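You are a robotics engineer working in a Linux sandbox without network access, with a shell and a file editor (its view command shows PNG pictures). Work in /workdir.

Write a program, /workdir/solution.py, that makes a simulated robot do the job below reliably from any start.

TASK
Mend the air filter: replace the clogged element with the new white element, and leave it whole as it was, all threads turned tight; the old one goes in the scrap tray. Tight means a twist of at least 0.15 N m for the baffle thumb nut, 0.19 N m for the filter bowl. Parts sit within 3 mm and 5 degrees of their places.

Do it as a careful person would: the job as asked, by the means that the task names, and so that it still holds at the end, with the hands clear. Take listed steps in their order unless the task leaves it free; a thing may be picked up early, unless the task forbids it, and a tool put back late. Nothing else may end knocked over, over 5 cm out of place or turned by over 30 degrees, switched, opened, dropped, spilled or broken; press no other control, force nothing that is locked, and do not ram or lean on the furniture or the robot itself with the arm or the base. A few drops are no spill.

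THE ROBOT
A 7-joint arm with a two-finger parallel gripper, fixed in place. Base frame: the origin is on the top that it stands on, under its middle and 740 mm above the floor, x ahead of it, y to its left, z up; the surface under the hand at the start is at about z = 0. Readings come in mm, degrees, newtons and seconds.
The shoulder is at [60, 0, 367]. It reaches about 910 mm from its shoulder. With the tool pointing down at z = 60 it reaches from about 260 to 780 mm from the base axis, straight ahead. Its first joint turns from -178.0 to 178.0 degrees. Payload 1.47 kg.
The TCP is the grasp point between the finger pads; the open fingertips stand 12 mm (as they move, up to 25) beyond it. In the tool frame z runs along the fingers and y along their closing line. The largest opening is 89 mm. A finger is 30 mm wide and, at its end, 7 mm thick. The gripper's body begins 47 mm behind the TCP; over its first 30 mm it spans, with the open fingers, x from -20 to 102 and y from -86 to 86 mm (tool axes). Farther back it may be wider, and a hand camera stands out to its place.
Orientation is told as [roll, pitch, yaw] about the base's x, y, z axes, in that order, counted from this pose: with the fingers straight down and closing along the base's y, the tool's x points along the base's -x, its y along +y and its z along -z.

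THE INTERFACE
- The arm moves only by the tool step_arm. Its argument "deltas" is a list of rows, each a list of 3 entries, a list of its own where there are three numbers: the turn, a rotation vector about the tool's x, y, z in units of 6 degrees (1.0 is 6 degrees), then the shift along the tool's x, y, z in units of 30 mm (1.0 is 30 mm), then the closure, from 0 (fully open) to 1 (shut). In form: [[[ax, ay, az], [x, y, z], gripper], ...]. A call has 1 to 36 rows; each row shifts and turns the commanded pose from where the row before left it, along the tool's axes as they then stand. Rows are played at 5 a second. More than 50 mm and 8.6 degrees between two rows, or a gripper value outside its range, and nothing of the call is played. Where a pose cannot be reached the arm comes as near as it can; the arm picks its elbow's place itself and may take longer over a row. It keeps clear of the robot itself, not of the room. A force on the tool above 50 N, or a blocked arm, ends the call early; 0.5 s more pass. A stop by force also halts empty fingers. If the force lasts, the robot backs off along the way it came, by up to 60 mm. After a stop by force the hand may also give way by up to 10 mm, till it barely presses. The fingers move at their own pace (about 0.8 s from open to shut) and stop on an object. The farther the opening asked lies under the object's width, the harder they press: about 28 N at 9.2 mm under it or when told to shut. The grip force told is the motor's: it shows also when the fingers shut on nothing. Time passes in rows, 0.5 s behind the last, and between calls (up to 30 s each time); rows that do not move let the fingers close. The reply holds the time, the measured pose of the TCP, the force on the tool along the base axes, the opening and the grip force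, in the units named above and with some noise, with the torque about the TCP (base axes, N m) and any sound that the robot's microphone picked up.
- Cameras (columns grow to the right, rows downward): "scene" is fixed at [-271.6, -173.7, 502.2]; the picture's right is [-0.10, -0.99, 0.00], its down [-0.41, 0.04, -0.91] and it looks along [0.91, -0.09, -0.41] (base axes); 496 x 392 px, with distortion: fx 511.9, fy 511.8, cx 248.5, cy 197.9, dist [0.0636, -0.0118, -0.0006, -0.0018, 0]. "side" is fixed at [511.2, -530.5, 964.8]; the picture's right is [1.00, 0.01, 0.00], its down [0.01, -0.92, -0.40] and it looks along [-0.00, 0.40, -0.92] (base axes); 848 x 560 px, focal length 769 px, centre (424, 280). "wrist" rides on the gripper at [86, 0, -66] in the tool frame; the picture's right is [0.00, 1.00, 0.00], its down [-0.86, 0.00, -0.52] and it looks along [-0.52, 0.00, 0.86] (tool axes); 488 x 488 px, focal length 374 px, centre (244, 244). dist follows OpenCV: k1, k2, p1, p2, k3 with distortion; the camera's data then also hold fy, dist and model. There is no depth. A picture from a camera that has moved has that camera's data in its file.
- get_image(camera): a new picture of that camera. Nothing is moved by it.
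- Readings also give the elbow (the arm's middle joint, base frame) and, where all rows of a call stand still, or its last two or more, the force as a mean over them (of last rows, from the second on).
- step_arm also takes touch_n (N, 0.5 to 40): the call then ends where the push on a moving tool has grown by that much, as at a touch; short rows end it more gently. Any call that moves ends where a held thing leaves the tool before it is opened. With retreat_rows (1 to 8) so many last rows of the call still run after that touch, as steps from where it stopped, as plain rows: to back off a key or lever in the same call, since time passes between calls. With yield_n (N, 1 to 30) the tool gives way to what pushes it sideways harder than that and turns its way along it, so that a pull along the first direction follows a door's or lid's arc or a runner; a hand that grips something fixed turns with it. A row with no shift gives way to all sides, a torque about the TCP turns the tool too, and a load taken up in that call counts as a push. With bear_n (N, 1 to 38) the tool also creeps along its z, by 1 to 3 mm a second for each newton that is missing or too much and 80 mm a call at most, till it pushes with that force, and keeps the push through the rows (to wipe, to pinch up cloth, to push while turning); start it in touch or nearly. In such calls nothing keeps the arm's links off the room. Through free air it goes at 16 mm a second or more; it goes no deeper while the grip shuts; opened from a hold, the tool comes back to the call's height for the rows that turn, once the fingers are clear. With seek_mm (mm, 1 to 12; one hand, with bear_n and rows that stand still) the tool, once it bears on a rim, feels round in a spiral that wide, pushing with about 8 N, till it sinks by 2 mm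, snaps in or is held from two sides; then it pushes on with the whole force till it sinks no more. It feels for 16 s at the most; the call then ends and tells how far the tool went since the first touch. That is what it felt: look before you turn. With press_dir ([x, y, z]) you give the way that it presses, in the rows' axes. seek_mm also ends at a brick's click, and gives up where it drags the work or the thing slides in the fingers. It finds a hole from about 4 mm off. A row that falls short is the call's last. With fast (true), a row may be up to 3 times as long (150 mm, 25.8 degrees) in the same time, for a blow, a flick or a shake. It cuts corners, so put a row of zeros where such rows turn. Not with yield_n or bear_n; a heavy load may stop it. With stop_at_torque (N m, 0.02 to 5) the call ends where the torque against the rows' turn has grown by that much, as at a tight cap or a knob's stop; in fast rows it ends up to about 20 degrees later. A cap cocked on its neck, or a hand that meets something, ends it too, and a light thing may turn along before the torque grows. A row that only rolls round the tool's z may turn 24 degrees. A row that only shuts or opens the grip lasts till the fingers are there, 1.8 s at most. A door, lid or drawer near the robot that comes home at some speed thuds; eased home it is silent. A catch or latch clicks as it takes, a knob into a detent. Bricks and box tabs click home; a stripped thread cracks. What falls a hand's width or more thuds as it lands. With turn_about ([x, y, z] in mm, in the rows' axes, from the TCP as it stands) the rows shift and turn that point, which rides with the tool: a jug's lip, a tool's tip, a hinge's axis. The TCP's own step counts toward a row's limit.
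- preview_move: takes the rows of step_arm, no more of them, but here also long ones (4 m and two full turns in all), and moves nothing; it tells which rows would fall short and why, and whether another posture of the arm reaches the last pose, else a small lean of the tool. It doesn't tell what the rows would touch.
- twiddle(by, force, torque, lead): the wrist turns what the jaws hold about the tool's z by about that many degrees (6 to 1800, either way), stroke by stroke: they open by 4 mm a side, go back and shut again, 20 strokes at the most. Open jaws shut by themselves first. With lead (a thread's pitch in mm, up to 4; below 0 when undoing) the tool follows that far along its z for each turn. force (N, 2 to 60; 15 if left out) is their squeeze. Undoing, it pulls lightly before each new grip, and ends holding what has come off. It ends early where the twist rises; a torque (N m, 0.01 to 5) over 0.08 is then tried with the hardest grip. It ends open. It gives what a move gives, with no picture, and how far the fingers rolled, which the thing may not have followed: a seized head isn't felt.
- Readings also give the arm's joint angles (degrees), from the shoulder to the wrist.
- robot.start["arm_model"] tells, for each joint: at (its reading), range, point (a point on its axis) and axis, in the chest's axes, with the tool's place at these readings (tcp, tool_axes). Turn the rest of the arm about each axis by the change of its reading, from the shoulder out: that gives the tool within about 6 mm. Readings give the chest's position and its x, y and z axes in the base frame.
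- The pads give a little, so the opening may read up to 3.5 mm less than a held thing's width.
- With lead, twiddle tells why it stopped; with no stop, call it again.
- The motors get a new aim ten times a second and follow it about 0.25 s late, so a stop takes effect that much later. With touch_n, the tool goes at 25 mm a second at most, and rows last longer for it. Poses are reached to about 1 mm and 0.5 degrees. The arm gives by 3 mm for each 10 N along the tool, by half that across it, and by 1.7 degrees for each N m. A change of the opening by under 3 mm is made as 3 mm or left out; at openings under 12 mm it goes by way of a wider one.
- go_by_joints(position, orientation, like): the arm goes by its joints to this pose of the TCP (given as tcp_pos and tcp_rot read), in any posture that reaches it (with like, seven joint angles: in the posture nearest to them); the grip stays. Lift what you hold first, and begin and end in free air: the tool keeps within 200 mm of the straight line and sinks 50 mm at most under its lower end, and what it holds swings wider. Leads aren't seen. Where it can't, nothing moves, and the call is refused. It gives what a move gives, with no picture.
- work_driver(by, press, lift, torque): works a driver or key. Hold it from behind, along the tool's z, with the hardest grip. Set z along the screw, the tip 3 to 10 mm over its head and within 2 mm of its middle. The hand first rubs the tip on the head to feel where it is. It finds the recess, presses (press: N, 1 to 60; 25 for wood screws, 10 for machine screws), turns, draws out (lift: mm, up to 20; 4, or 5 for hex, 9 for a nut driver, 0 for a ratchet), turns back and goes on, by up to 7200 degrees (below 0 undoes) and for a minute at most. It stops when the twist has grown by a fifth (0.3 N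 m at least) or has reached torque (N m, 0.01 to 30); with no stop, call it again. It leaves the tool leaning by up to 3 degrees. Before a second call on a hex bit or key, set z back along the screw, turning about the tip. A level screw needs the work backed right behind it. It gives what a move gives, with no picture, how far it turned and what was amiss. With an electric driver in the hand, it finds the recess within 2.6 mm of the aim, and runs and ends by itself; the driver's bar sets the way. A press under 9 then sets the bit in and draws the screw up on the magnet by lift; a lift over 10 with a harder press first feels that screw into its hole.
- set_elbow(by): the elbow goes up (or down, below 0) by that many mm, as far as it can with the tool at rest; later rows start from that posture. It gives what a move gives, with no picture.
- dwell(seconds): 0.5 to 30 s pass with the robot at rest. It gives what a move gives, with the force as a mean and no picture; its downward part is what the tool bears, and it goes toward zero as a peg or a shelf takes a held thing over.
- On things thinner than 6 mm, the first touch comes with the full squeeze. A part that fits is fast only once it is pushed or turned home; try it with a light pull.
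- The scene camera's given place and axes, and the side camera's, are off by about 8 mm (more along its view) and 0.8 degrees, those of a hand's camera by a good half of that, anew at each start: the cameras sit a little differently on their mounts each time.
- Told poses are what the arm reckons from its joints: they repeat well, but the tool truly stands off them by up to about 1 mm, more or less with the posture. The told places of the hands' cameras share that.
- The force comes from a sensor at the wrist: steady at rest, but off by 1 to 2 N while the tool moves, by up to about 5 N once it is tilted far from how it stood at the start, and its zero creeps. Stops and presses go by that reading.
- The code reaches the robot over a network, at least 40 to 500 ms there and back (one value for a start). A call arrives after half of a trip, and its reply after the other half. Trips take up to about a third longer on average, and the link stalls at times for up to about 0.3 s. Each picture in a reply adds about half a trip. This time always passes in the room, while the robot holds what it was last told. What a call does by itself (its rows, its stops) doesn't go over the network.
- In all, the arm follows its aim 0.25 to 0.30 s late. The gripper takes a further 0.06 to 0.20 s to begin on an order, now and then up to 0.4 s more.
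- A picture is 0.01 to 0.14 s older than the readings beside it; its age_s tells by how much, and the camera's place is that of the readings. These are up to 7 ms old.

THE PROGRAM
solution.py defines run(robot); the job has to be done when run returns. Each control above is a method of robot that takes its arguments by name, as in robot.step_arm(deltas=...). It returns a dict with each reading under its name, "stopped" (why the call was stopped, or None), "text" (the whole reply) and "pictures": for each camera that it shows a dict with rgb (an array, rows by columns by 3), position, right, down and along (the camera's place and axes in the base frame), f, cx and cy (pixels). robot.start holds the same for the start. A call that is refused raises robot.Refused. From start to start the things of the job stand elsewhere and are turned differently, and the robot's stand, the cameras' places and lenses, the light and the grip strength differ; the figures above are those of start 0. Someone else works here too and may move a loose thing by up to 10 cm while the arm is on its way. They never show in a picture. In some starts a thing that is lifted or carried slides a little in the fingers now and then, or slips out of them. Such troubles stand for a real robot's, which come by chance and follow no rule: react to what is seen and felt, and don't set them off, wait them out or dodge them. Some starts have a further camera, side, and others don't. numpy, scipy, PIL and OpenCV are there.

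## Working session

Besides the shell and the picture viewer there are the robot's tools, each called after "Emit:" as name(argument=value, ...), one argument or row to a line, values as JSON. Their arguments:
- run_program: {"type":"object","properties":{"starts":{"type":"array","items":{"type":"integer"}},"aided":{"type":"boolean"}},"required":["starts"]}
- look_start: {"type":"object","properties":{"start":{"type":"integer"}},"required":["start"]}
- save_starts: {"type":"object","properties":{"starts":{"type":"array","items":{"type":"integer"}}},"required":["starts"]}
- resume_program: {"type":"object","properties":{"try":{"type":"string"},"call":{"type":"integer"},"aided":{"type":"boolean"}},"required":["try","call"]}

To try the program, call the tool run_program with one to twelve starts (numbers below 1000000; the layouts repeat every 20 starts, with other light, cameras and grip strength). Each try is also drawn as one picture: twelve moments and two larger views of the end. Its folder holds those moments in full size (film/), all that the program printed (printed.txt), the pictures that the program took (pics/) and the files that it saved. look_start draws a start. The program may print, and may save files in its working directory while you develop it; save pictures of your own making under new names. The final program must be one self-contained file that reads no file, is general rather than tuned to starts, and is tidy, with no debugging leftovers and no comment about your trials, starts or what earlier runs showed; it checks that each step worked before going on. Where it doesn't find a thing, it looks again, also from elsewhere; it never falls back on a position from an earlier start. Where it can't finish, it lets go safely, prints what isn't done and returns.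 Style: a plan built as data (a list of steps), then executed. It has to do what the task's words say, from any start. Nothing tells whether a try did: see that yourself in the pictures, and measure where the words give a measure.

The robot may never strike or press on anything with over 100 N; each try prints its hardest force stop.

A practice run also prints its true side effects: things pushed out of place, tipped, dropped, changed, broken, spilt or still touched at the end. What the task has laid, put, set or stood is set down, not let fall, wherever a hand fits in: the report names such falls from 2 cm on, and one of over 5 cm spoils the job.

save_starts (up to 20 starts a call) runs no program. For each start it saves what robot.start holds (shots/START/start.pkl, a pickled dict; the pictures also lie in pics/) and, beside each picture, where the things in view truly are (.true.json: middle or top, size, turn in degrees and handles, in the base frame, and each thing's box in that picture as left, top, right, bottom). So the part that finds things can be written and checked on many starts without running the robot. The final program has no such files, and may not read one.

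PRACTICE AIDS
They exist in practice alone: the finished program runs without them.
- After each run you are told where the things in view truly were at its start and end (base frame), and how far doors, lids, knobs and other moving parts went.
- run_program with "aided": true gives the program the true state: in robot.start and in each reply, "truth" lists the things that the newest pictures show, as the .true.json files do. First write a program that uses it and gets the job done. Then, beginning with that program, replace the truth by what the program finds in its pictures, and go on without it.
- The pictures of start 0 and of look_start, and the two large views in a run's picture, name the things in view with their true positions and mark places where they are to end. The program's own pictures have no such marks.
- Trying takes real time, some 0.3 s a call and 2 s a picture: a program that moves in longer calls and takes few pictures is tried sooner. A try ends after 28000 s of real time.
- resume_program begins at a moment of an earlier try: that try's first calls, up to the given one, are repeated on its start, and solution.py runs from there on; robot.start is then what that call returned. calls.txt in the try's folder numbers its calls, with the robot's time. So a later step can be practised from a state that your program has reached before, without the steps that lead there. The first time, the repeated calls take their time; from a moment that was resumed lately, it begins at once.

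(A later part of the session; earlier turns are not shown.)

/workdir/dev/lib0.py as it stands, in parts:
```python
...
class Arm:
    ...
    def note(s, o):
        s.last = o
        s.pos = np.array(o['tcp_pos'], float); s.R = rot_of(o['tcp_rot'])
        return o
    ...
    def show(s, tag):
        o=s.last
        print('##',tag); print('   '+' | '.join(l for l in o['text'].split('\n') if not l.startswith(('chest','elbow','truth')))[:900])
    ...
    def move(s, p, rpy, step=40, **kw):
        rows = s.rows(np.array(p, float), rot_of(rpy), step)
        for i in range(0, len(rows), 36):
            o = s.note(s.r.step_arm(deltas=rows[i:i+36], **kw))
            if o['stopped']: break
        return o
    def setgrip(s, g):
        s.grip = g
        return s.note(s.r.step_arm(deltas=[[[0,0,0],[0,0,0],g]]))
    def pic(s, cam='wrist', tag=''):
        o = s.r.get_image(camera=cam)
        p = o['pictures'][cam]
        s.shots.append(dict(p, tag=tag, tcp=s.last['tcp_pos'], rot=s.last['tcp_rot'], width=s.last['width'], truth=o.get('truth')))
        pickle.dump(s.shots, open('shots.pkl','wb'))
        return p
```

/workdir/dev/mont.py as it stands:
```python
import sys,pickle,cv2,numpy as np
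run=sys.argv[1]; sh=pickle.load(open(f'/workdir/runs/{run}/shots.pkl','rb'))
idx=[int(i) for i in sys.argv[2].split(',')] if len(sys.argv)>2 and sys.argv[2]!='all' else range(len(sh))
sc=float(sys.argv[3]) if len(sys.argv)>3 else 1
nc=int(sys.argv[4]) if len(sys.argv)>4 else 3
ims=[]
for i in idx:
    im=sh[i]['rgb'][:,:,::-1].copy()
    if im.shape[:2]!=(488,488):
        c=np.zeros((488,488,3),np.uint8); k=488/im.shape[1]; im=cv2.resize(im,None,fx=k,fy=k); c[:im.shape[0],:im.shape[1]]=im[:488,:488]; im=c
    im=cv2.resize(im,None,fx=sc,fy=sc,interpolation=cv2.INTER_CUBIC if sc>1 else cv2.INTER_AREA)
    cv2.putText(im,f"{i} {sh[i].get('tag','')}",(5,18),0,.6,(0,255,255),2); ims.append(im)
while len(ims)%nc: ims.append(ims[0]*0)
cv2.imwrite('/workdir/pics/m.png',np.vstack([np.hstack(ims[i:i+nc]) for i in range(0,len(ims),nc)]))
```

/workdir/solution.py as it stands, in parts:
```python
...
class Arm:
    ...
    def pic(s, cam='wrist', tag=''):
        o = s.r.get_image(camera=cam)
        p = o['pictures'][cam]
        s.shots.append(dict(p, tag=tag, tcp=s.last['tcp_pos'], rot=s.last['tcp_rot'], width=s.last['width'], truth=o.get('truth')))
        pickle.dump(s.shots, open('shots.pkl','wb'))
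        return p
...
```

View /workdir/pics/m.png

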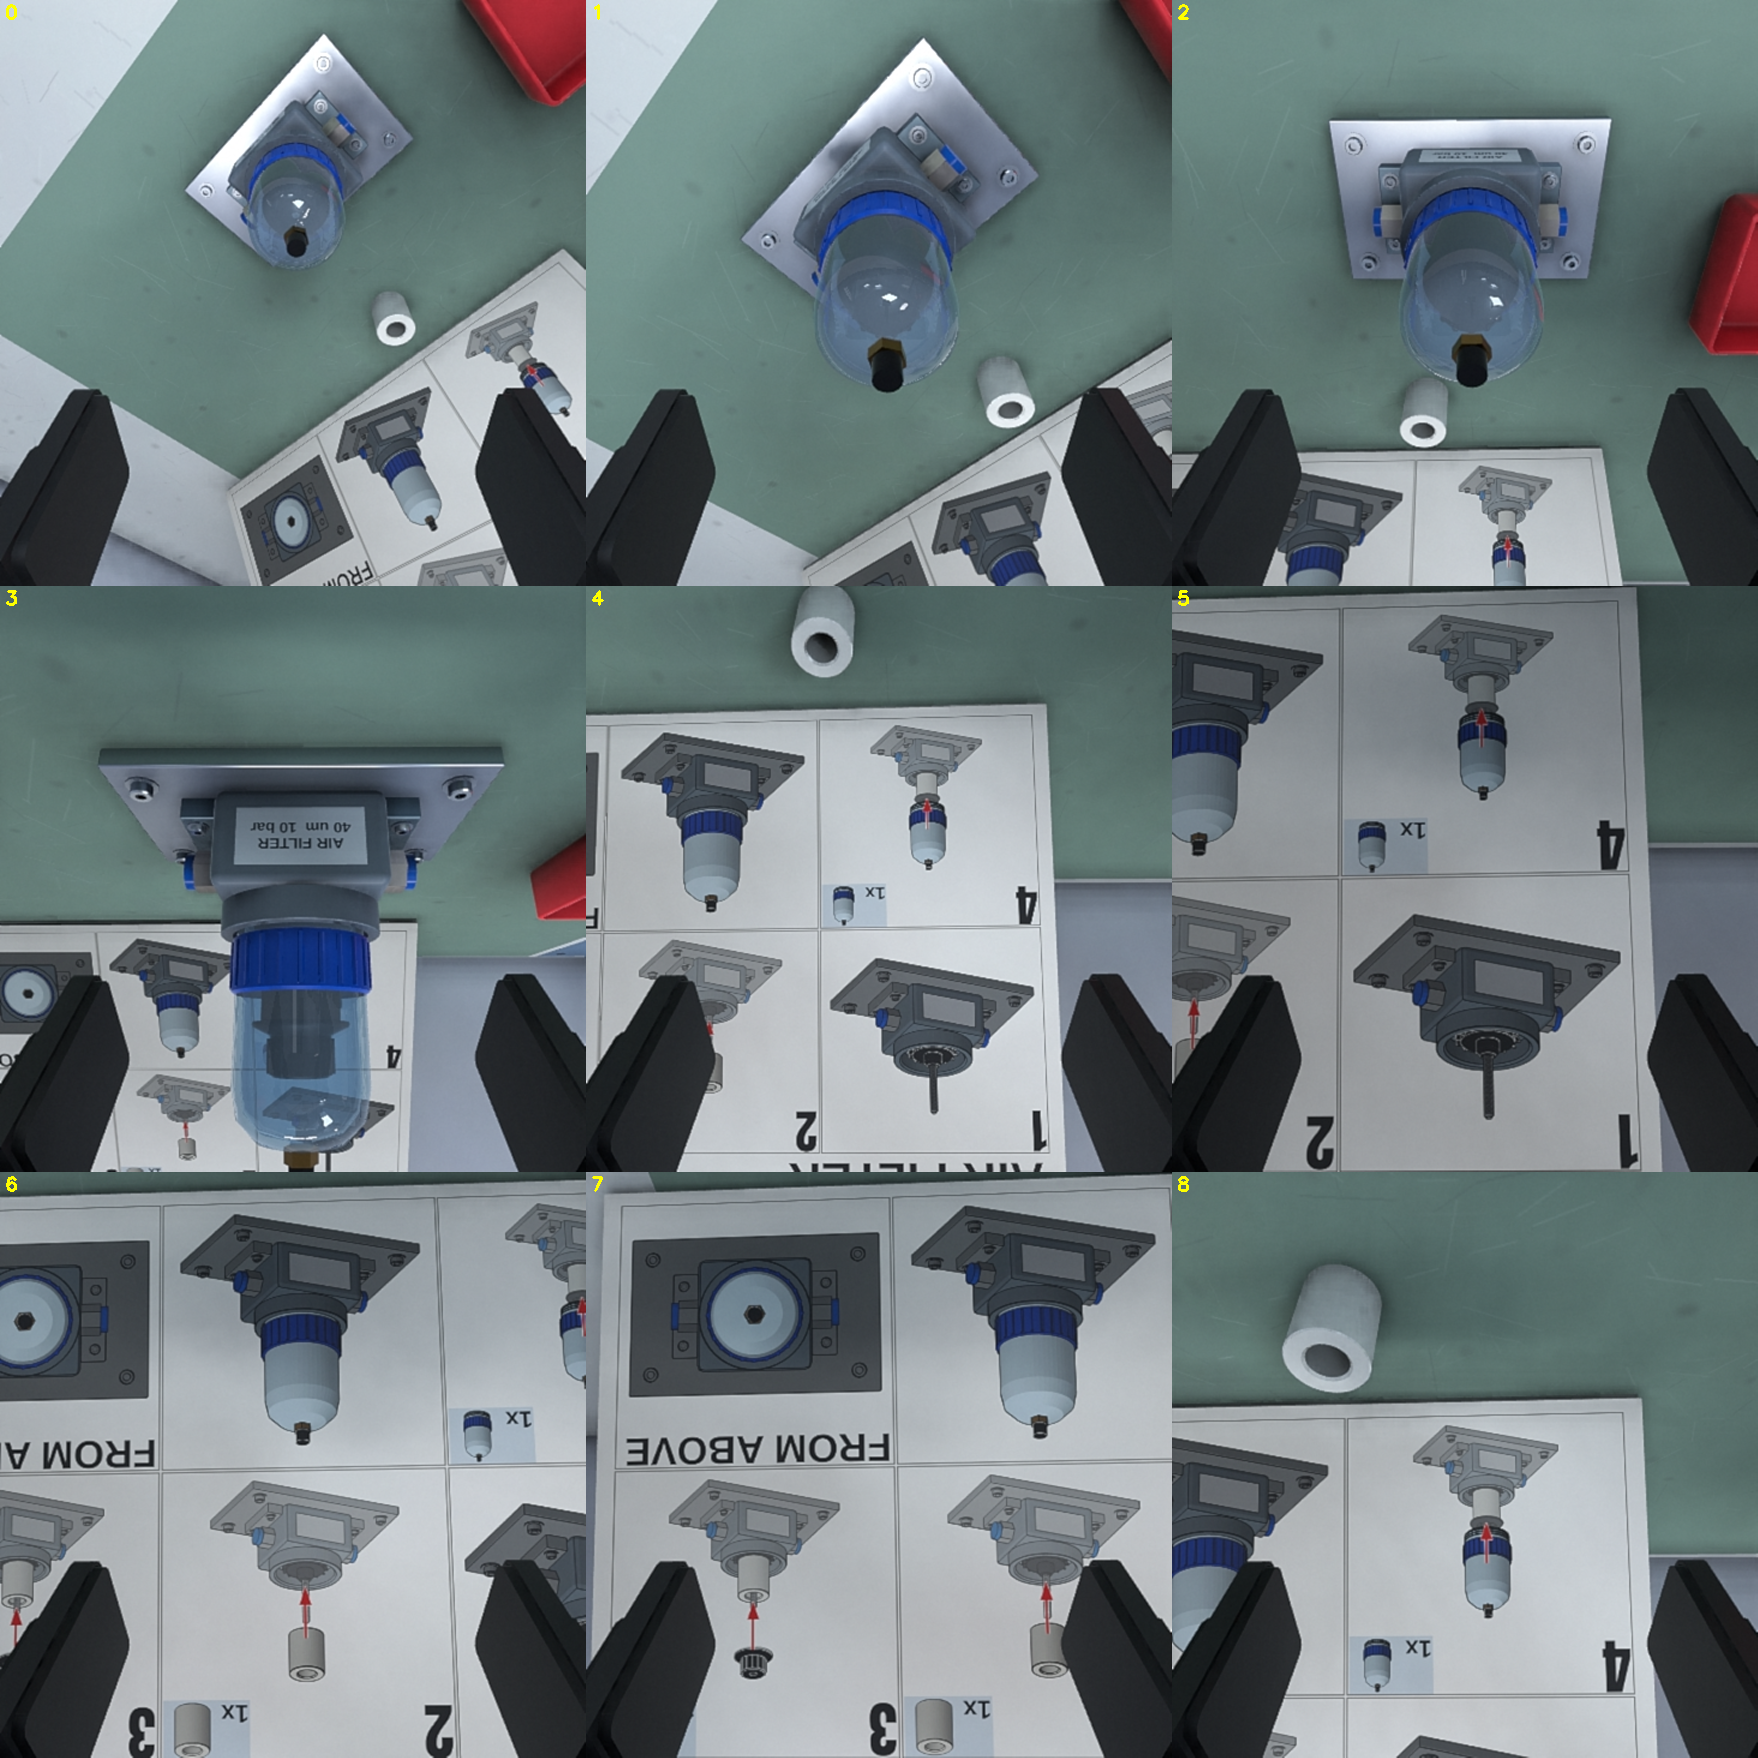

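```bash
cd /workdir; cat dev/lib0.py > solution.py; cat >> solution.py <<'EOF'
def run(robot):
    a = Arm(robot)
    F = np.array([495., -226.])
    a.note(robot.set_elbow(by=200)); a.show('elbow'); print(a.last['elbow'])
    a.move([*F, 260], [0,0,0]); a.show('above'); print(a.last['elbow'])
    a.move([*F, 175], [0,0,0]); a.show('above')
    a.move([*F, 175], [0,0,0]); a.show('above')
    a.move([*F, 106], [0,0,0]); a.show('at')
    a.move([*F, 106], [0,0,0]); a.show('at'); a.pic()
    a.setgrip(0.5); a.show('grip'); a.pic()
    a.note(robot.dwell(seconds=0.5)); a.show('dwell')
    a.note(robot.twiddle(by=-360, force=20, torque=0.8, lead=-2)); a.show('tw'); a.pic()
    print([t for t in a.last['truth'] if 'bowl' in t['name']])
    a.note(robot.twiddle(by=-360, force=20, torque=0.8, lead=-2)); a.show('tw'); a.pic()
    print([t for t in a.last['truth'] if 'bowl' in t['name']])
EOF
```

```text
(no output)
```

Emit:
run_program(
  starts=[0],
  aided=true,
)

```text
start 0: the program ran to its end; ended at 77 s after 14 calls; force stops 0; side effects: none; picture: runs/003_start0/film.png
truly, at the start (base frame, mm): white element middle [618.0, -147.0, 18.0], turned 108.0 degrees; baffle thumb nut middle [495.0, -226.0, 99.0], turned -45.0 degrees; filter bowl middle [495.0, -226.0, 95.0], turned -45.0 degrees; clogged element middle [495.0, -226.0, 72.0], turned -45.0 degrees; scrap tray top [385.0, -60.0, 4.0], turned 135.0 degrees; scrap tray middle [385.0, -60.0, 15.0], turned -45.0 degrees; fuse cover middle [286.0, 53.0, 16.0], turned 39.0 degrees; leaflet middle [780.0, -92.0, 133.0], turned -44.0 degrees
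truly, at the end (base frame, mm): white element middle [618.0, -147.0, 18.0], turned 108.0 degrees; baffle thumb nut middle [495.0, -226.0, 99.0], turned -45.0 degrees; filter bowl middle [495.0, -226.0, 101.0], turned -45.0 degrees; clogged element middle [495.0, -226.0, 72.0], turned -45.0 degrees; scrap tray top [385.0, -60.0, 4.0], turned 135.0 degrees; scrap tray middle [385.0, -60.0, 15.0], turned -45.0 degrees; leaflet middle [780.0, -92.0, 133.0], turned -44.0 degrees; fuse cover middle [286.0, 53.0, 16.0], turned 39.0 degrees; orange terminal block middle [188.0, 68.0, 17.0], turned -45.0 degrees; green terminal block middle [220.0, 100.0, 17.0], turned -45.0 degrees; grey terminal block middle [253.0, 133.0, 17.0], turned -45.0 degrees; parts holder middle [244.0, 124.0, 7.0], turned -45.0 degrees
10.0, -360.0]
## above
   time_s: 5.6 | tcp_pos: [494.4, -226.9, 174.6] | tcp_rot: [0.2, -0.2, 0.0] | contact_force: [0.0, 0.3, 0.0] | wrist_torque: [-0.05, 0.0, 0.0] | width: 88.8 | grasp_force: 0.0 | joint angles: [-65.3, 21.1, 38.8, 122.7, -19.2, 42.1, 166.0] | joints allow a turn about the tool's z of: [10.0, -360.0]
## at
   time_s: 6.8 | tcp_pos: [495.2, -225.6, 106.5] | tcp_rot: [-0.1, 0.2, 0.1] | contact_force: [0.1, 0.2, 0.3] | wrist_torque: [-0.05, 0.02, 0.0] | width: 88.8 | grasp_force: 0.2 | joint angles: [-56.3, 29.2, 28.5, 122.9, -25.2, 33.6, 170.4] | joints allow a turn about the tool's z of: [60.0, -360.0]
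## at
   time_s: 7.8 | tcp_pos: [494.8, -225.8, 105.5] | tcp_rot: [-0.1, -0.3, 0.0] | contact_force: [0.3, 0.3, 0.0] | wrist_torque: [-0.05, 0.03, -0.01] | width: 88.8 | grasp_force: 0.1 | joint angles: [-55.0, 28.7, 27.0, 123.5, -23.9, 32.5, 169.4] | joints allow a turn about the tool's z of: [60.0, -360.0]
## grip
   time_s: 9.8 | tcp_pos: [494.8, -226.2, 106.1] | tcp_rot: [-0.2, -0.4, 0.0] | contact_force: [0.0, -1.2, 0.5] | mean force: [0.0, -0.47, 0.25] | wrist_torque: [-0.03, 0.01, 0.0] | width: 50.1 | grasp_force: 14.5 | joint angles: [-55.1, 28.6, 27.0, 123.5, -24.0, 32.4, 169.5] | joints allow a turn about the tool's z of: [60.0, -360.0]
## dwell
   time_s: 11.4 | tcp_pos: [494.8, -226.2, 106.1] | tcp_rot: [-0.2, -0.4, 0.0] | contact_force: [0.0, -1.9, 0.8] | mean force: [-0.02, -1.69, 0.53] | wrist_torque: [-0.03, 0.0, -0.01] | width: 50.1 | grasp_force: 14.6 | joint angles: [-55.1, 28.6, 27.0, 123.5, -24.0, 32.4, 169.5]
## tw
   time_s: 36.8 | tcp_pos: [494.9, -226.5, 108.9] | tcp_rot: [-0.4, 0.2, 179.9] | contact_force: [0.2, -0.1, 0.3] | mean force: [0.26, -0.09, 0.16] | wrist_torque: [0.02, 0.03, 0.0] | width: 74.0 | grasp_force: 0.0 | joint angles: [-68.4, 33.3, 40.8, 122.0, -35.5, 37.2, -2.8] | fingers rolled: -360.0 | strokes: 3
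[{'name': 'filter bowl', 'centre': [495.0, -226.0, 98.0], 'size': [55.0, 55.0, 98.0], 'yaw': -45.0, 'tilt': 0, 'foot_top_z': [49.0, 147.0]}]
## tw
   time_s: 76.1 | tcp_pos: [495.7, -226.4, 112.3] | tcp_rot: [-0.6, 0.1, 179.9] | contact_force: [0.3, -0.1, 0.0] | mean force: [0.23, 0.0, 0.11] | wrist_torque: [0.0, 0.05, -0.01] | width: 74.0 | grasp_force: 0.2 | joint angles: [-52.8, 27.5, 24.8, 123.0, -19.5, 33.5, -13.9] | fingers rolled: -360.0 | strokes: 4
[{'name': 'filter bowl', 'centre': [495.0, -226.0, 101.0], 'size': [55.0, 55.0, 98.0], 'yaw': -45.0, 'tilt': 0, 'foot_top_z': [52.0, 150.0]}]
```

```bash
cd /workdir; r=$(ls runs | tail -1); cat runs/$r/printed.txt; python3 dev/mont.py $r all 0.9 4
```

```text
## elbow
   time_s: 1.6 | tcp_pos: [449.4, -109.4, 344.0] | tcp_rot: [0.0, 0.1, 0.0] | contact_force: [0.0, 0.0, 0.2] | wrist_torque: [0.0, 0.01, 0.0] | width: 88.8 | grasp_force: 0.2 | joint angles: [-66.3, -19.2, 45.7, 127.3, 14.8, 67.1, 151.8] | out of reach, approached as far as the arm can: row 1
[70.0, 70.9, 656.0]
## above
   time_s: 3.2 | tcp_pos: [495.6, -226.1, 260.0] | tcp_rot: [0.2, 0.1, 0.0] | contact_force: [-0.3, 0.4, 0.5] | wrist_torque: [-0.08, -0.03, 0.0] | width: 88.8 | grasp_force: 0.1 | joint angles: [-70.9, 11.7, 45.4, 118.2, -10.1, 54.1, 159.9] | joints allow a turn about the tool's z of: [20.0, -360.0]
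[127.0, -78.0, 646.9]
## above
   time_s: 4.6 | tcp_pos: [495.8, -225.6, 175.5] | tcp_rot: [-0.3, 0.0, 0.1] | contact_force: [0.1, 0.1, 0.0] | wrist_torque: [-0.01, 0.01, -0.01] | width: 88.8 | grasp_force: 0.2 | joint angles: [-64.9, 21.0, 38.7, 122.6, -19.8, 42.3, 166.7] | joints allow a turn about the tool's z of: [10.0, -360.0]
## above
   time_s: 5.6 | tcp_pos: [494.4, -226.9, 174.6] | tcp_rot: [0.2, -0.2, 0.0] | contact_force: [0.0, 0.3, 0.0] | wrist_torque: [-0.05, 0.0, 0.0] | width: 88.8 | grasp_force: 0.0 | joint angles: [-65.3, 21.1, 38.8, 122.7, -19.2, 42.1, 166.0] | joints allow a turn about the tool's z of: [10.0, -360.0]
## at
   time_s: 6.8 | tcp_pos: [495.2, -225.6, 106.5] | tcp_rot: [-0.1, 0.2, 0.1] | contact_force: [0.1, 0.2, 0.3] | wrist_torque: [-0.05, 0.02, 0.0] | width: 88.8 | grasp_force: 0.2 | joint angles: [-56.3, 29.2, 28.5, 122.9, -25.2, 33.6, 170.4] | joints allow a turn about the tool's z of: [60.0, -360.0]
## at
   time_s: 7.8 | tcp_pos: [494.8, -225.8, 105.5] | tcp_rot: [-0.1, -0.3, 0.0] | contact_force: [0.3, 0.3, 0.0] | wrist_torque: [-0.05, 0.03, -0.01] | width: 88.8 | grasp_force: 0.1 | joint angles: [-55.0, 28.7, 27.0, 123.5, -23.9, 32.5, 169.4] | joints allow a turn about the tool's z of: [60.0, -360.0]
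## grip
   time_s: 9.8 | tcp_pos: [494.8, -226.2, 106.1] | tcp_rot: [-0.2, -0.4, 0.0] | contact_force: [0.0, -1.2, 0.5] | mean force: [0.0, -0.47, 0.25] | wrist_torque: [-0.03, 0.01, 0.0] | width: 50.1 | grasp_force: 14.5 | joint angles: [-55.1, 28.6, 27.0, 123.5, -24.0, 32.4, 169.5] | joints allow a turn about the tool's z of: [60.0, -360.0]
## dwell
   time_s: 11.4 | tcp_pos: [494.8, -226.2, 106.1] | tcp_rot: [-0.2, -0.4, 0.0] | contact_force: [0.0, -1.9, 0.8] | mean force: [-0.02, -1.69, 0.53] | wrist_torque: [-0.03, 0.0, -0.01] | width: 50.1 | grasp_force: 14.6 | joint angles: [-55.1, 28.6, 27.0, 123.5, -24.0, 32.4, 169.5]
## tw
   time_s: 36.8 | tcp_pos: [494.9, -226.5, 108.9] | tcp_rot: [-0.4, 0.2, 179.9] | contact_force: [0.2, -0.1, 0.3] | mean force: [0.26, -0.09, 0.16] | wrist_torque: [0.02, 0.03, 0.0] | width: 74.0 | grasp_force: 0.0 | joint angles: [-68.4, 33.3, 40.8, 122.0, -35.5, 37.2, -2.8] | fingers rolled: -360.0 | strokes: 3
[{'name': 'filter bowl', 'centre': [495.0, -226.0, 98.0], 'size': [55.0, 55.0, 98.0], 'yaw': -45.0, 'tilt': 0, 'foot_top_z': [49.0, 147.0]}]
## tw
   time_s: 76.1 | tcp_pos: [495.7, -226.4, 112.3] | tcp_rot: [-0.6, 0.1, 179.9] | contact_force: [0.3, -0.1, 0.0] | mean force: [0.23, 0.0, 0.11] | wrist_torque: [0.0, 0.05, -0.01] | width: 74.0 | grasp_force: 0.2 | joint angles: [-52.8, 27.5, 24.8, 123.0, -19.5, 33.5, -13.9] | fingers rolled: -360.0 | strokes: 4
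[{'name': 'filter bowl', 'centre': [495.0, -226.0, 101.0], 'size': [55.0, 55.0, 98.0], 'yaw': -45.0, 'tilt': 0, 'foot_top_z': [52.0, 150.0]}]
```

View /workdir/pics/m.png

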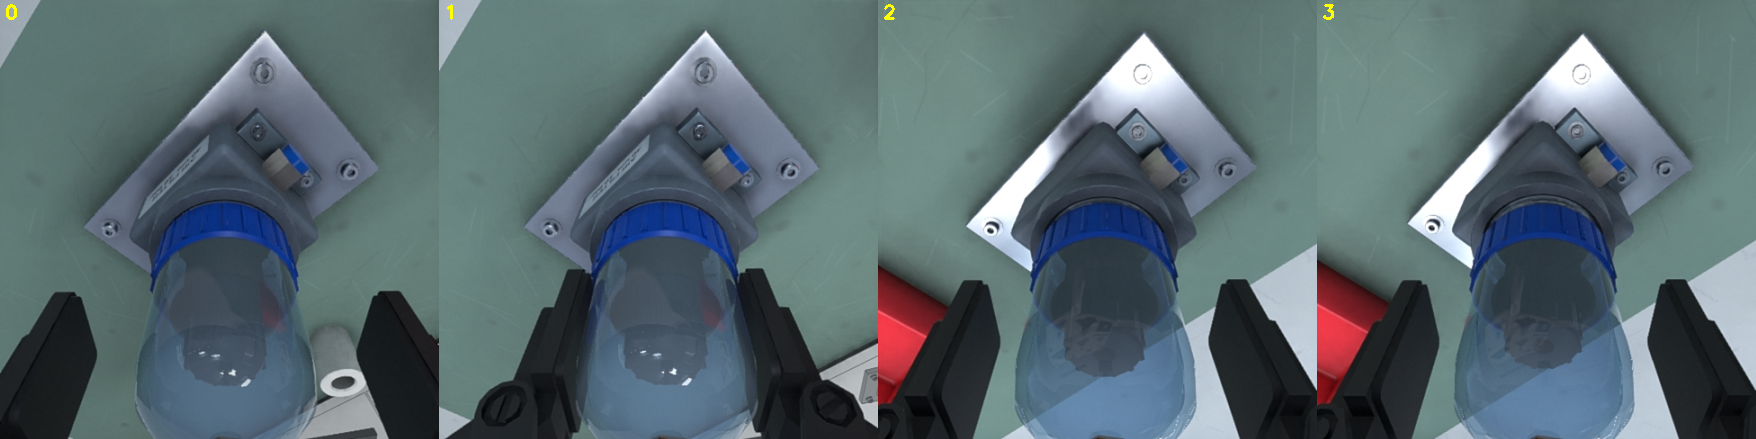

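```bash
cd /workdir; cat dev/lib0.py > solution.py; cat >> solution.py <<'EOF'
def tr(a,n): print([(t['centre'],t['yaw'],t['tilt'],t['foot_top_z']) for t in a.last['truth'] if n in t['name'] and 'centre' in t])
def run(robot):
    a = Arm(robot)
    F = np.array([495., -226.])
    a.note(robot.twiddle(by=-720, force=20, torque=0.8, lead=-3)); a.show('tw'); a.pic(); tr(a,'bowl')
    a.grip=1
    yaw=a.last['tcp_rot'][2]
    a.move([*F, 200], [0,0,yaw],step=10); a.show('up'); a.pic(); tr(a,'bowl')
    a.move([420,-300, 200], [0,0,90]); a.show('up'); a.pic(); tr(a,'bowl')
    a.move([420,-300, 80], [0,0,90]); a.show('up'); tr(a,'bowl')
    a.move([420,-300, 50], [0,0,90],step=3,touch_n=3); a.show('down'); a.pic();tr(a,'bowl')
    a.setgrip(0.1); a.show('open'); a.pic(); tr(a,'bowl')
    a.move([420,-300, 170], [0,0,90]); a.pic()
    a.move([*F, 170], [0,0,45]); a.pic()
    for i in range(8):
        a.note(robot.step_arm(deltas=[[[0,0,0],[0,0,0],a.grip]])); print('zero',a.last['time_s'],a.pos,a.last['tcp_rot'])
    for i in range(8):
        a.note(robot.step_arm(deltas=[[[0,0,0],[0,0,(-1)**i*0.01],a.grip]])); print('tiny',a.last['time_s'],a.pos,a.last['tcp_rot'])
    for i in range(8):
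        a.note(robot.step_arm(deltas=[[[0,0,0],[0,0,(-1)**i*0.3],a.grip]])); print('9mm',a.last['time_s'],a.pos,a.last['tcp_rot'])
    a.move([*F, 140], [0,0,45]); a.pic()
    d=np.array([1,1])/2**.5
    a.move([*(F-d*50), 140], [0,-30,45])
    a.move([*(F-d*50), 95], [0,-45,45]); a.show('x'); a.pic()
    a.move([*(F-d*50), 160], [0,-30,45])
    a.move([*F, 150], [0,0,45]); a.show('x')
EOF
```

```text
(no output)
```

Emit:
resume_program(
  try="003_start0",
  call=14,
  aided=true,
)

```text
start 0: the program ran to its end; ended at 140 s after 47 calls; force stops 0; side effects: none; picture: runs/004_start0/film.png
truly, at the start (base frame, mm): white element middle [618.0, -147.0, 18.0], turned 108.0 degrees; baffle thumb nut middle [495.0, -226.0, 99.0], turned -45.0 degrees; filter bowl middle [495.0, -226.0, 95.0], turned -45.0 degrees; clogged element middle [495.0, -226.0, 72.0], turned -45.0 degrees; scrap tray top [385.0, -60.0, 4.0], turned 135.0 degrees; scrap tray middle [385.0, -60.0, 15.0], turned -45.0 degrees; fuse cover middle [286.0, 53.0, 16.0], turned 39.0 degrees; leaflet middle [780.0, -92.0, 133.0], turned -44.0 degrees
truly, at the end (base frame, mm): white element middle [618.0, -147.0, 18.0], turned 108.0 degrees; baffle thumb nut middle [495.0, -226.0, 99.0], turned -45.0 degrees; filter bowl middle [376.0, -257.0, 27.0], turned 99.0 degrees; clogged element middle [495.0, -226.0, 72.0], turned -45.0 degrees; scrap tray top [385.0, -60.0, 4.0], turned 135.0 degrees; scrap tray middle [385.0, -60.0, 15.0], turned -45.0 degrees; fuse cover middle [286.0, 53.0, 16.0], turned 39.0 degrees; leaflet middle [780.0, -92.0, 133.0], turned -44.0 degrees; orange terminal block middle [188.0, 68.0, 17.0], turned -45.0 degrees; green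 terminal block middle [220.0, 100.0, 17.0], turned -45.0 degrees; grey terminal block middle [253.0, 133.0, 17.0], turned -45.0 degrees; parts holder middle [244.0, 124.0, 7.0], turned -45.0 degrees
: 107.2 | tcp_pos: [445.1, -244.3, 162.0] | tcp_rot: [1.4, 2.7, 13.2] | contact_force: [0.2, 0.0, 0.4] | mean force: [0.08, -0.04, 0.2] | wrist_torque: [-0.01, 0.04, -0.02] | width: 80.0 | grasp_force: 0.1 | joint angles: [-103.5, 96.4, 99.8, 121.4, -88.8, 104.2, -175.5] | joints allow a turn about the tool's z of: [350.0, 0.0]
[([376.0, -257.0, 27.0], 99.0, 94, [-15.0, 68.0])]
zero 111.4 [ 445.1 -244.3  162. ] [1.4, 2.7, 13.2]
zero 112.4 [ 445.1 -244.3  162. ] [1.4, 2.7, 13.2]
zero 113.4 [ 445.1 -244.3  162. ] [1.4, 2.7, 13.2]
zero 114.4 [ 445.1 -244.3  162. ] [1.4, 2.7, 13.2]
zero 115.4 [ 445.1 -244.3  162. ] [1.4, 2.7, 13.2]
zero 116.4 [ 445.1 -244.3  162. ] [1.4, 2.7, 13.2]
zero 117.4 [ 445.1 -244.3  162. ] [1.4, 2.7, 13.2]
zero 118.4 [ 445.1 -244.3  162. ] [1.4, 2.7, 13.2]
tiny 119.4 [ 445.1 -244.3  162. ] [1.4, 2.7, 13.2]
tiny 120.4 [ 445.1 -244.3  162. ] [1.4, 2.7, 13.2]
tiny 121.4 [ 445.1 -244.3  162. ] [1.4, 2.7, 13.2]
tiny 122.4 [ 445.1 -244.3  162. ] [1.4, 2.7, 13.2]
tiny 123.5 [ 445.1 -244.3  162. ] [1.4, 2.7, 13.2]
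tiny 124.5 [ 445.1 -244.3  162. ] [1.4, 2.7, 13.2]
tiny 125.4 [ 445.1 -244.3  162. ] [1.4, 2.7, 13.2]
tiny 126.5 [ 445.1 -244.3  162. ] [1.4, 2.7, 13.2]
9mm 127.5 [ 444.  -243.5  153.2] [1.5, 2.7, 13.2]
9mm 128.4 [ 444.7 -244.3  161.9] [1.2, 2.6, 13.2]
9mm 129.5 [ 443.8 -243.3  152.6] [1.3, 2.6, 13.2]
9mm 130.5 [ 444.8 -244.3  161.8] [1.2, 2.6, 13.1]
9mm 131.5 [ 444.2 -243.8  152.5] [1.2, 2.7, 13.2]
9mm 132.5 [ 445.2 -243.5  161.8] [1.3, 2.6, 13.2]
9mm 133.5 [ 444.1 -243.8  153.1] [1.3, 2.6, 13.2]
9mm 134.5 [ 444.9 -243.8  162.1] [1.2, 2.6, 13.1]
## x
   time_s: 137.8 | tcp_pos: [444.8, -243.8, 161.9] | tcp_rot: [1.3, 2.6, 13.2] | contact_force: [0.0, 0.0, 0.1] | wrist_torque: [-0.02, 0.0, -0.02] | width: 80.0 | grasp_force: 0.0 | joint angles: [-103.4, 97.9, 100.5, 121.6, -89.8, 105.5, -175.4] | out of reach, approached as far as the arm can: row 1 (row 1: joint 7 at its end (1 is at the shoulder); short by 9.0 mm and 7.0 degrees) | joints allow a turn about the tool's z of: [350.0, 0.0]
## x
   time_s: 140.2 | tcp_pos: [444.8, -243.8, 161.9] | tcp_rot: [1.3, 2.6, 13.2] | contact_force: [0.0, 0.1, 0.2] | wrist_torque: [-0.03, 0.0, -0.02] | width: 80.0 | grasp_force: 0.1 | joint angles: [-103.4, 97.9, 100.5, 121.6, -89.8, 105.5, -175.4] | out of reach, approached as far as the arm can: row 1 (row 1: joint 7 at its end (1 is at the shoulder); short by 14.0 mm and 8.0 degrees) | joints allow a turn about the tool's z of: [350.0, 0.0]
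```

```bash
cd /workdir; r=$(ls runs | tail -1); head -c 4500 runs/$r/printed.txt; python3 dev/mont.py $r all 1 3
```

```text
## tw
   time_s: 85.9 | tcp_pos: [494.6, -227.1, 118.2] | tcp_rot: [0.4, 0.2, -10.2] | contact_force: [0.4, -0.1, -0.5] | wrist_torque: [0.02, 0.06, -0.02] | width: 50.1 | grasp_force: 27.7 | joint angles: [-79.3, 39.0, 53.2, 120.7, -46.0, 44.0, -166.1] | fingers rolled: -170.0 | strokes: 2 | stopped: it has come off its thread and is still held
[([495.0, -227.0, 107.0], 124.0, 1, [58.0, 157.0])]
## up
   time_s: 88.9 | tcp_pos: [495.4, -226.3, 200.8] | tcp_rot: [0.4, 0.1, -10.3] | contact_force: [0.3, 0.0, -0.5] | wrist_torque: [-0.02, 0.05, -0.01] | width: 50.1 | grasp_force: 27.6 | joint angles: [-89.9, 32.7, 67.6, 119.7, -37.9, 53.5, -170.7] | joints allow a turn about the tool's z of: [360.0, -20.0]
[([496.0, -226.0, 190.0], 124.0, 1, [140.0, 239.0])]
## up
   time_s: 91.1 | tcp_pos: [477.2, -243.9, 200.4] | tcp_rot: [-0.1, 0.1, 13.7] | contact_force: [0.5, 0.3, -0.4] | wrist_torque: [-0.05, 0.08, -0.02] | width: 50.1 | grasp_force: 27.2 | joint angles: [-98.8, 93.0, 103.4, 117.0, -86.7, 103.4, -175.5] | out of reach, approached as far as the arm can: row 4 (row 4: joint 7 at its end (1 is at the shoulder); short by 7.0 mm and 7.0 degrees) | joints allow a turn about the tool's z of: [350.0, 0.0]
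[([478.0, -244.0, 189.0], 148.0, 0, [140.0, 239.0])]
## up
   time_s: 92.5 | tcp_pos: [477.3, -243.4, 200.4] | tcp_rot: [-0.1, 0.1, 13.8] | contact_force: [0.3, 0.2, -0.5] | wrist_torque: [-0.04, 0.06, -0.02] | width: 50.1 | grasp_force: 27.9 | joint angles: [-98.8, 93.0, 103.4, 117.0, -86.7, 103.4, -175.5] | out of reach, approached as far as the arm can: row 1 (row 1: joint 7 at its end (1 is at the shoulder); short by 15.0 mm and 8.0 degrees) | joints allow a turn about the tool's z of: [350.0, 0.0]
[([478.0, -243.0, 189.0], 148.0, 0, [140.0, 239.0])]
## down
   time_s: 105.5 | tcp_pos: [445.1, -244.3, 162.0] | tcp_rot: [1.4, 2.7, 13.2] | contact_force: [0.0, 0.1, -0.4] | wrist_torque: [-0.02, 0.01, -0.01] | width: 50.1 | grasp_force: 27.8 | joint angles: [-103.5, 96.3, 99.8, 121.4, -88.7, 104.2, -175.5] | joints allow a turn about the tool's z of: [350.0, 0.0]
[([445.0, -244.0, 151.0], 148.0, 3, [100.0, 202.0])]
## open
   time_s: 107.2 | tcp_pos: [445.1, -244.3, 162.0] | tcp_rot: [1.4, 2.7, 13.2] | contact_force: [0.2, 0.0, 0.4] | mean force: [0.08, -0.04, 0.2] | wrist_torque: [-0.01, 0.04, -0.02] | width: 80.0 | grasp_force: 0.1 | joint angles: [-103.5, 96.4, 99.8, 121.4, -88.8, 104.2, -175.5] | joints allow a turn about the tool's z of: [350.0, 0.0]
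[([376.0, -257.0, 27.0], 99.0, 94, [-15.0, 68.0])]
zero 111.4 [ 445.1 -244.3  162. ] [1.4, 2.7, 13.2]
zero 112.4 [ 445.1 -244.3  162. ] [1.4, 2.7, 13.2]
zero 113.4 [ 445.1 -244.3  162. ] [1.4, 2.7, 13.2]
zero 114.4 [ 445.1 -244.3  162. ] [1.4, 2.7, 13.2]
zero 115.4 [ 445.1 -244.3  162. ] [1.4, 2.7, 13.2]
zero 116.4 [ 445.1 -244.3  162. ] [1.4, 2.7, 13.2]
zero 117.4 [ 445.1 -244.3  162. ] [1.4, 2.7, 13.2]
zero 118.4 [ 445.1 -244.3  162. ] [1.4, 2.7, 13.2]
tiny 119.4 [ 445.1 -244.3  162. ] [1.4, 2.7, 13.2]
tiny 120.4 [ 445.1 -244.3  162. ] [1.4, 2.7, 13.2]
tiny 121.4 [ 445.1 -244.3  162. ] [1.4, 2.7, 13.2]
tiny 122.4 [ 445.1 -244.3  162. ] [1.4, 2.7, 13.2]
tiny 123.5 [ 445.1 -244.3  162. ] [1.4, 2.7, 13.2]
tiny 124.5 [ 445.1 -244.3  162. ] [1.4, 2.7, 13.2]
tiny 125.4 [ 445.1 -244.3  162. ] [1.4, 2.7, 13.2]
tiny 126.5 [ 445.1 -244.3  162. ] [1.4, 2.7, 13.2]
9mm 127.5 [ 444.  -243.5  153.2] [1.5, 2.7, 13.2]
9mm 128.4 [ 444.7 -244.3  161.9] [1.2, 2.6, 13.2]
9mm 129.5 [ 443.8 -243.3  152.6] [1.3, 2.6, 13.2]
9mm 130.5 [ 444.8 -244.3  161.8] [1.2, 2.6, 13.1]
9mm 131.5 [ 444.2 -243.8  152.5] [1.2, 2.7, 13.2]
9mm 132.5 [ 445.2 -243.5  161.8] [1.3, 2.6, 13.2]
9mm 133.5 [ 444.1 -243.8  153.1] [1.3, 2.6, 13.2]
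9mm 134.5 [ 444.9 -243.8  162.1] [1.2, 2.6, 13.1]
## x
   time_s: 137.8 | tcp_pos: [444.8, -243.8, 161.9] | tcp_rot: [1.3, 2.6, 13.2] | contact_force: [0.0, 0.0, 0.1] | wrist_torque: [-0.02, 0.0, -0.02] | width: 80.0 | grasp_force: 0.0 | joint angles: [-103.4, 97.9, 100.5, 121.6, -89.8, 105.5, -175.4] | out of reach, approached as far as the arm can: row 1 (row 1: joint 7 at its end (1 is at the shoulder); short by 9.0 mm and 7.0 degrees) | joints allow a turn about the tool's z of: [350.0, 0.0]
## x
   time_s: 140.2 | tcp_pos: [444.8, -243.8, 161.9] | tcp_rot: [1.3, 2.6, 13.2] | contact_force: [0.0, 0.1, 0.2] | wrist_torque: [-0.03, 0.0, -0.02] | width: 80.0 | grasp_force: 0.1 | joint angles: [-103.4, 97.9, 100.5, 121.6, -89.8, 105.5, -175.4] | out of reach, approached as f
```

View /workdir/pics/m.png

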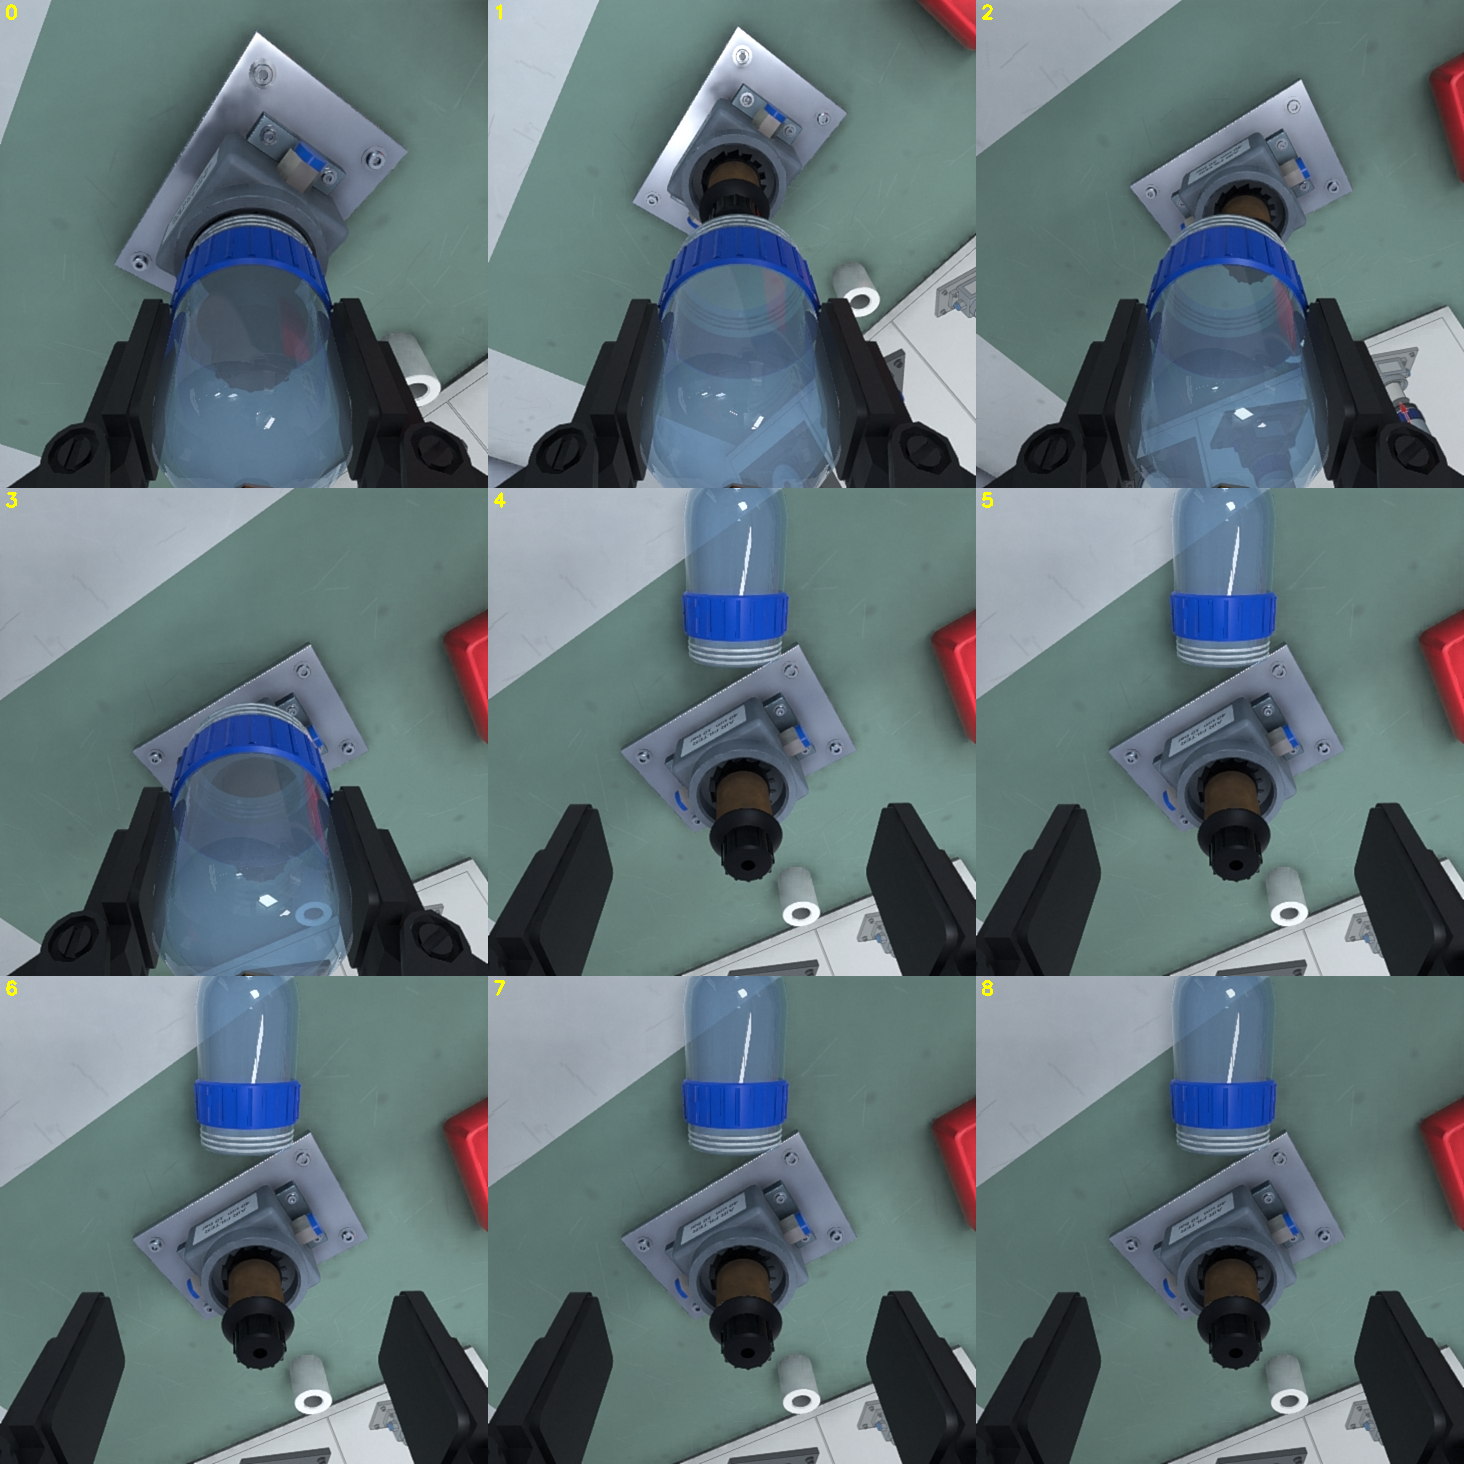

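```bash
cd /workdir; cat > dev/lib1.py <<'EOF'
import numpy as np, cv2, pickle
from scipy.spatial.transform import Rotation as Rot
DOWN = np.diag([-1.0, 1.0, -1.0])
def rot_of(rpy):
    return Rot.from_euler('xyz', rpy, degrees=True).as_matrix() @ DOWN
def azim(p): return np.degrees(np.arctan2(p[1], p[0]-60))
class Arm:
    def __init__(s, robot):
        s.r = robot; s.note(robot.start); s.sync(); s.shots=[]
        if s.last['grasp_force']>5: s.grip=1.0
        else: s.grip=float(np.clip(1-s.last['width']/88.8,0,1))
    def note(s, o):
        s.last = o
        s.pos = np.array(o['tcp_pos'], float); s.rpy=np.array(o['tcp_rot'],float)
        g=azim(s.pos)+180-o['joint angles'][6]
        s.rpy[2]+=360*np.round((g-s.rpy[2])/360)
        return o
    def sync(s):
        s.cp = s.pos.copy(); s.cr = s.rpy.copy()
    def show(s, tag, n=None):
        o=s.last
        t=' | '.join(l for l in o['text'].split('\n') if not l.startswith(('chest','elbow','truth','joints allow')))[:900]
        for k in ['time_s: ','tcp_pos: ','tcp_rot: ','contact_','wrist_','grasp_']: t=t.replace(k,'')
        print('#',tag,t)
        if n: s.tr(n)
    def tr(s,n): print('     ',n,[(t['centre'],t['yaw'],t['tilt'],t['foot_top_z']) for t in s.last['truth'] if n in t['name'] and 'centre' in t])
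    def where(s,n): return np.array([t['centre'] for t in s.last['truth'] if n in t['name'] and 'centre' in t][0])
    def rows(s, p, rpy, step=40, ang=8):
        n = int(max(1, np.ceil(np.linalg.norm(p - s.cp) / step), np.ceil(np.linalg.norm(rpy-s.cr) / ang)))
        Rs=[rot_of(s.cr+(rpy-s.cr)*i/n) for i in range(n+1)]
        return [[(Rot.from_matrix(Rs[i].T@Rs[i+1]).as_rotvec(degrees=True)/6).tolist(), (Rs[i].T @ (p - s.cp) / n / 30).tolist(), s.grip] for i in range(n)]
    def move(s, p, j7=None, pitch=0, step=40, **kw):
        p=np.array(p,float)
        rpy=np.array([0,pitch,s.cr[2] if j7 is None else azim(p)+180-j7],float)
        rows = s.rows(p, rpy, step)
        for i in range(0, len(rows), 36):
            o = s.note(s.r.step_arm(deltas=rows[i:i+36], **kw))
            if o['stopped']: break
        s.cp,s.cr=p,rpy
        if o['stopped'] or np.linalg.norm(s.pos-p)>2.5: s.sync()
        return o
    def call(s,name,**kw):
        o=s.note(getattr(s.r,name)(**kw)); s.sync(); return o
    def still(s,n,**kw):
        return s.call('step_arm',deltas=[[[0,0,0],[0,0,0],s.grip]]*n,**kw)
    def setw(s, w):
        s.grip = float(np.clip(1-w/88.9,0,1))
        return s.note(s.r.step_arm(deltas=[[[0,0,0],[0,0,0],s.grip]]))
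    def pic(s, tag='', cam='wrist'):
        o = s.r.get_image(camera=cam)
        p = o['pictures'][cam]
        s.shots.append(dict(p, tag=tag, tcp=s.last['tcp_pos'], rot=s.last['tcp_rot'], width=s.last['width'], truth=o.get('truth')))
        if o.get('truth'): s.last['truth']=o['truth']
        pickle.dump(s.shots, open('shots.pkl','wb'))
        return p
EOF
cat dev/lib1.py > solution.py; cat >> solution.py <<'EOF'
def run(robot):
    a = Arm(robot)
    F = a.where('bowl')[:2]; W=a.where('white')[:2]; T=a.where('tray')[:2]
    PB=np.array([420,-300]); PN=np.array([500,-360])
    a.move([*a.pos[:2],400])
    a.call('go_by_joints',position=[*F,400],orientation=[0,0,azim(F)+180],like=[azim(F),0,0,105,0,75,0]); a.show('gbj')
    for j in (-120,0,120):
        a.move([*F,300],j); a.pic('survey')
    for j in (120,0,-120):
        a.move([*F,175],j); a.pic('near')
    a.move([*F,175],90); a.move([*F,106],step=20); a.show('at')
    a.setw(60)
    a.call('twiddle',by=-1440, force=20, torque=0.8, lead=-3); a.show('tw','bowl'); a.pic('bowl off')
    a.grip=1
    a.move([*a.cp[:2],190],step=10); a.pic('bowl up')
    a.move([*PB,190],0,step=20); a.move([*PB,75],step=20)
    a.move([*PB,50],step=2,touch_n=3); a.show('down','bowl')
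    a.setw(80); a.show('open','bowl'); a.move([*PB,170]); a.pic('bowl parked')
    a.move([*F,170],90); a.setw(45); a.pic('nut'); a.move([*F,121],step=15); a.pic('at nut')
    a.call('twiddle',by=-1800, force=20, torque=0.6, lead=-1.5); a.show('tw','nut'); a.pic('nut off')
EOF
```

```text
(no output)
```

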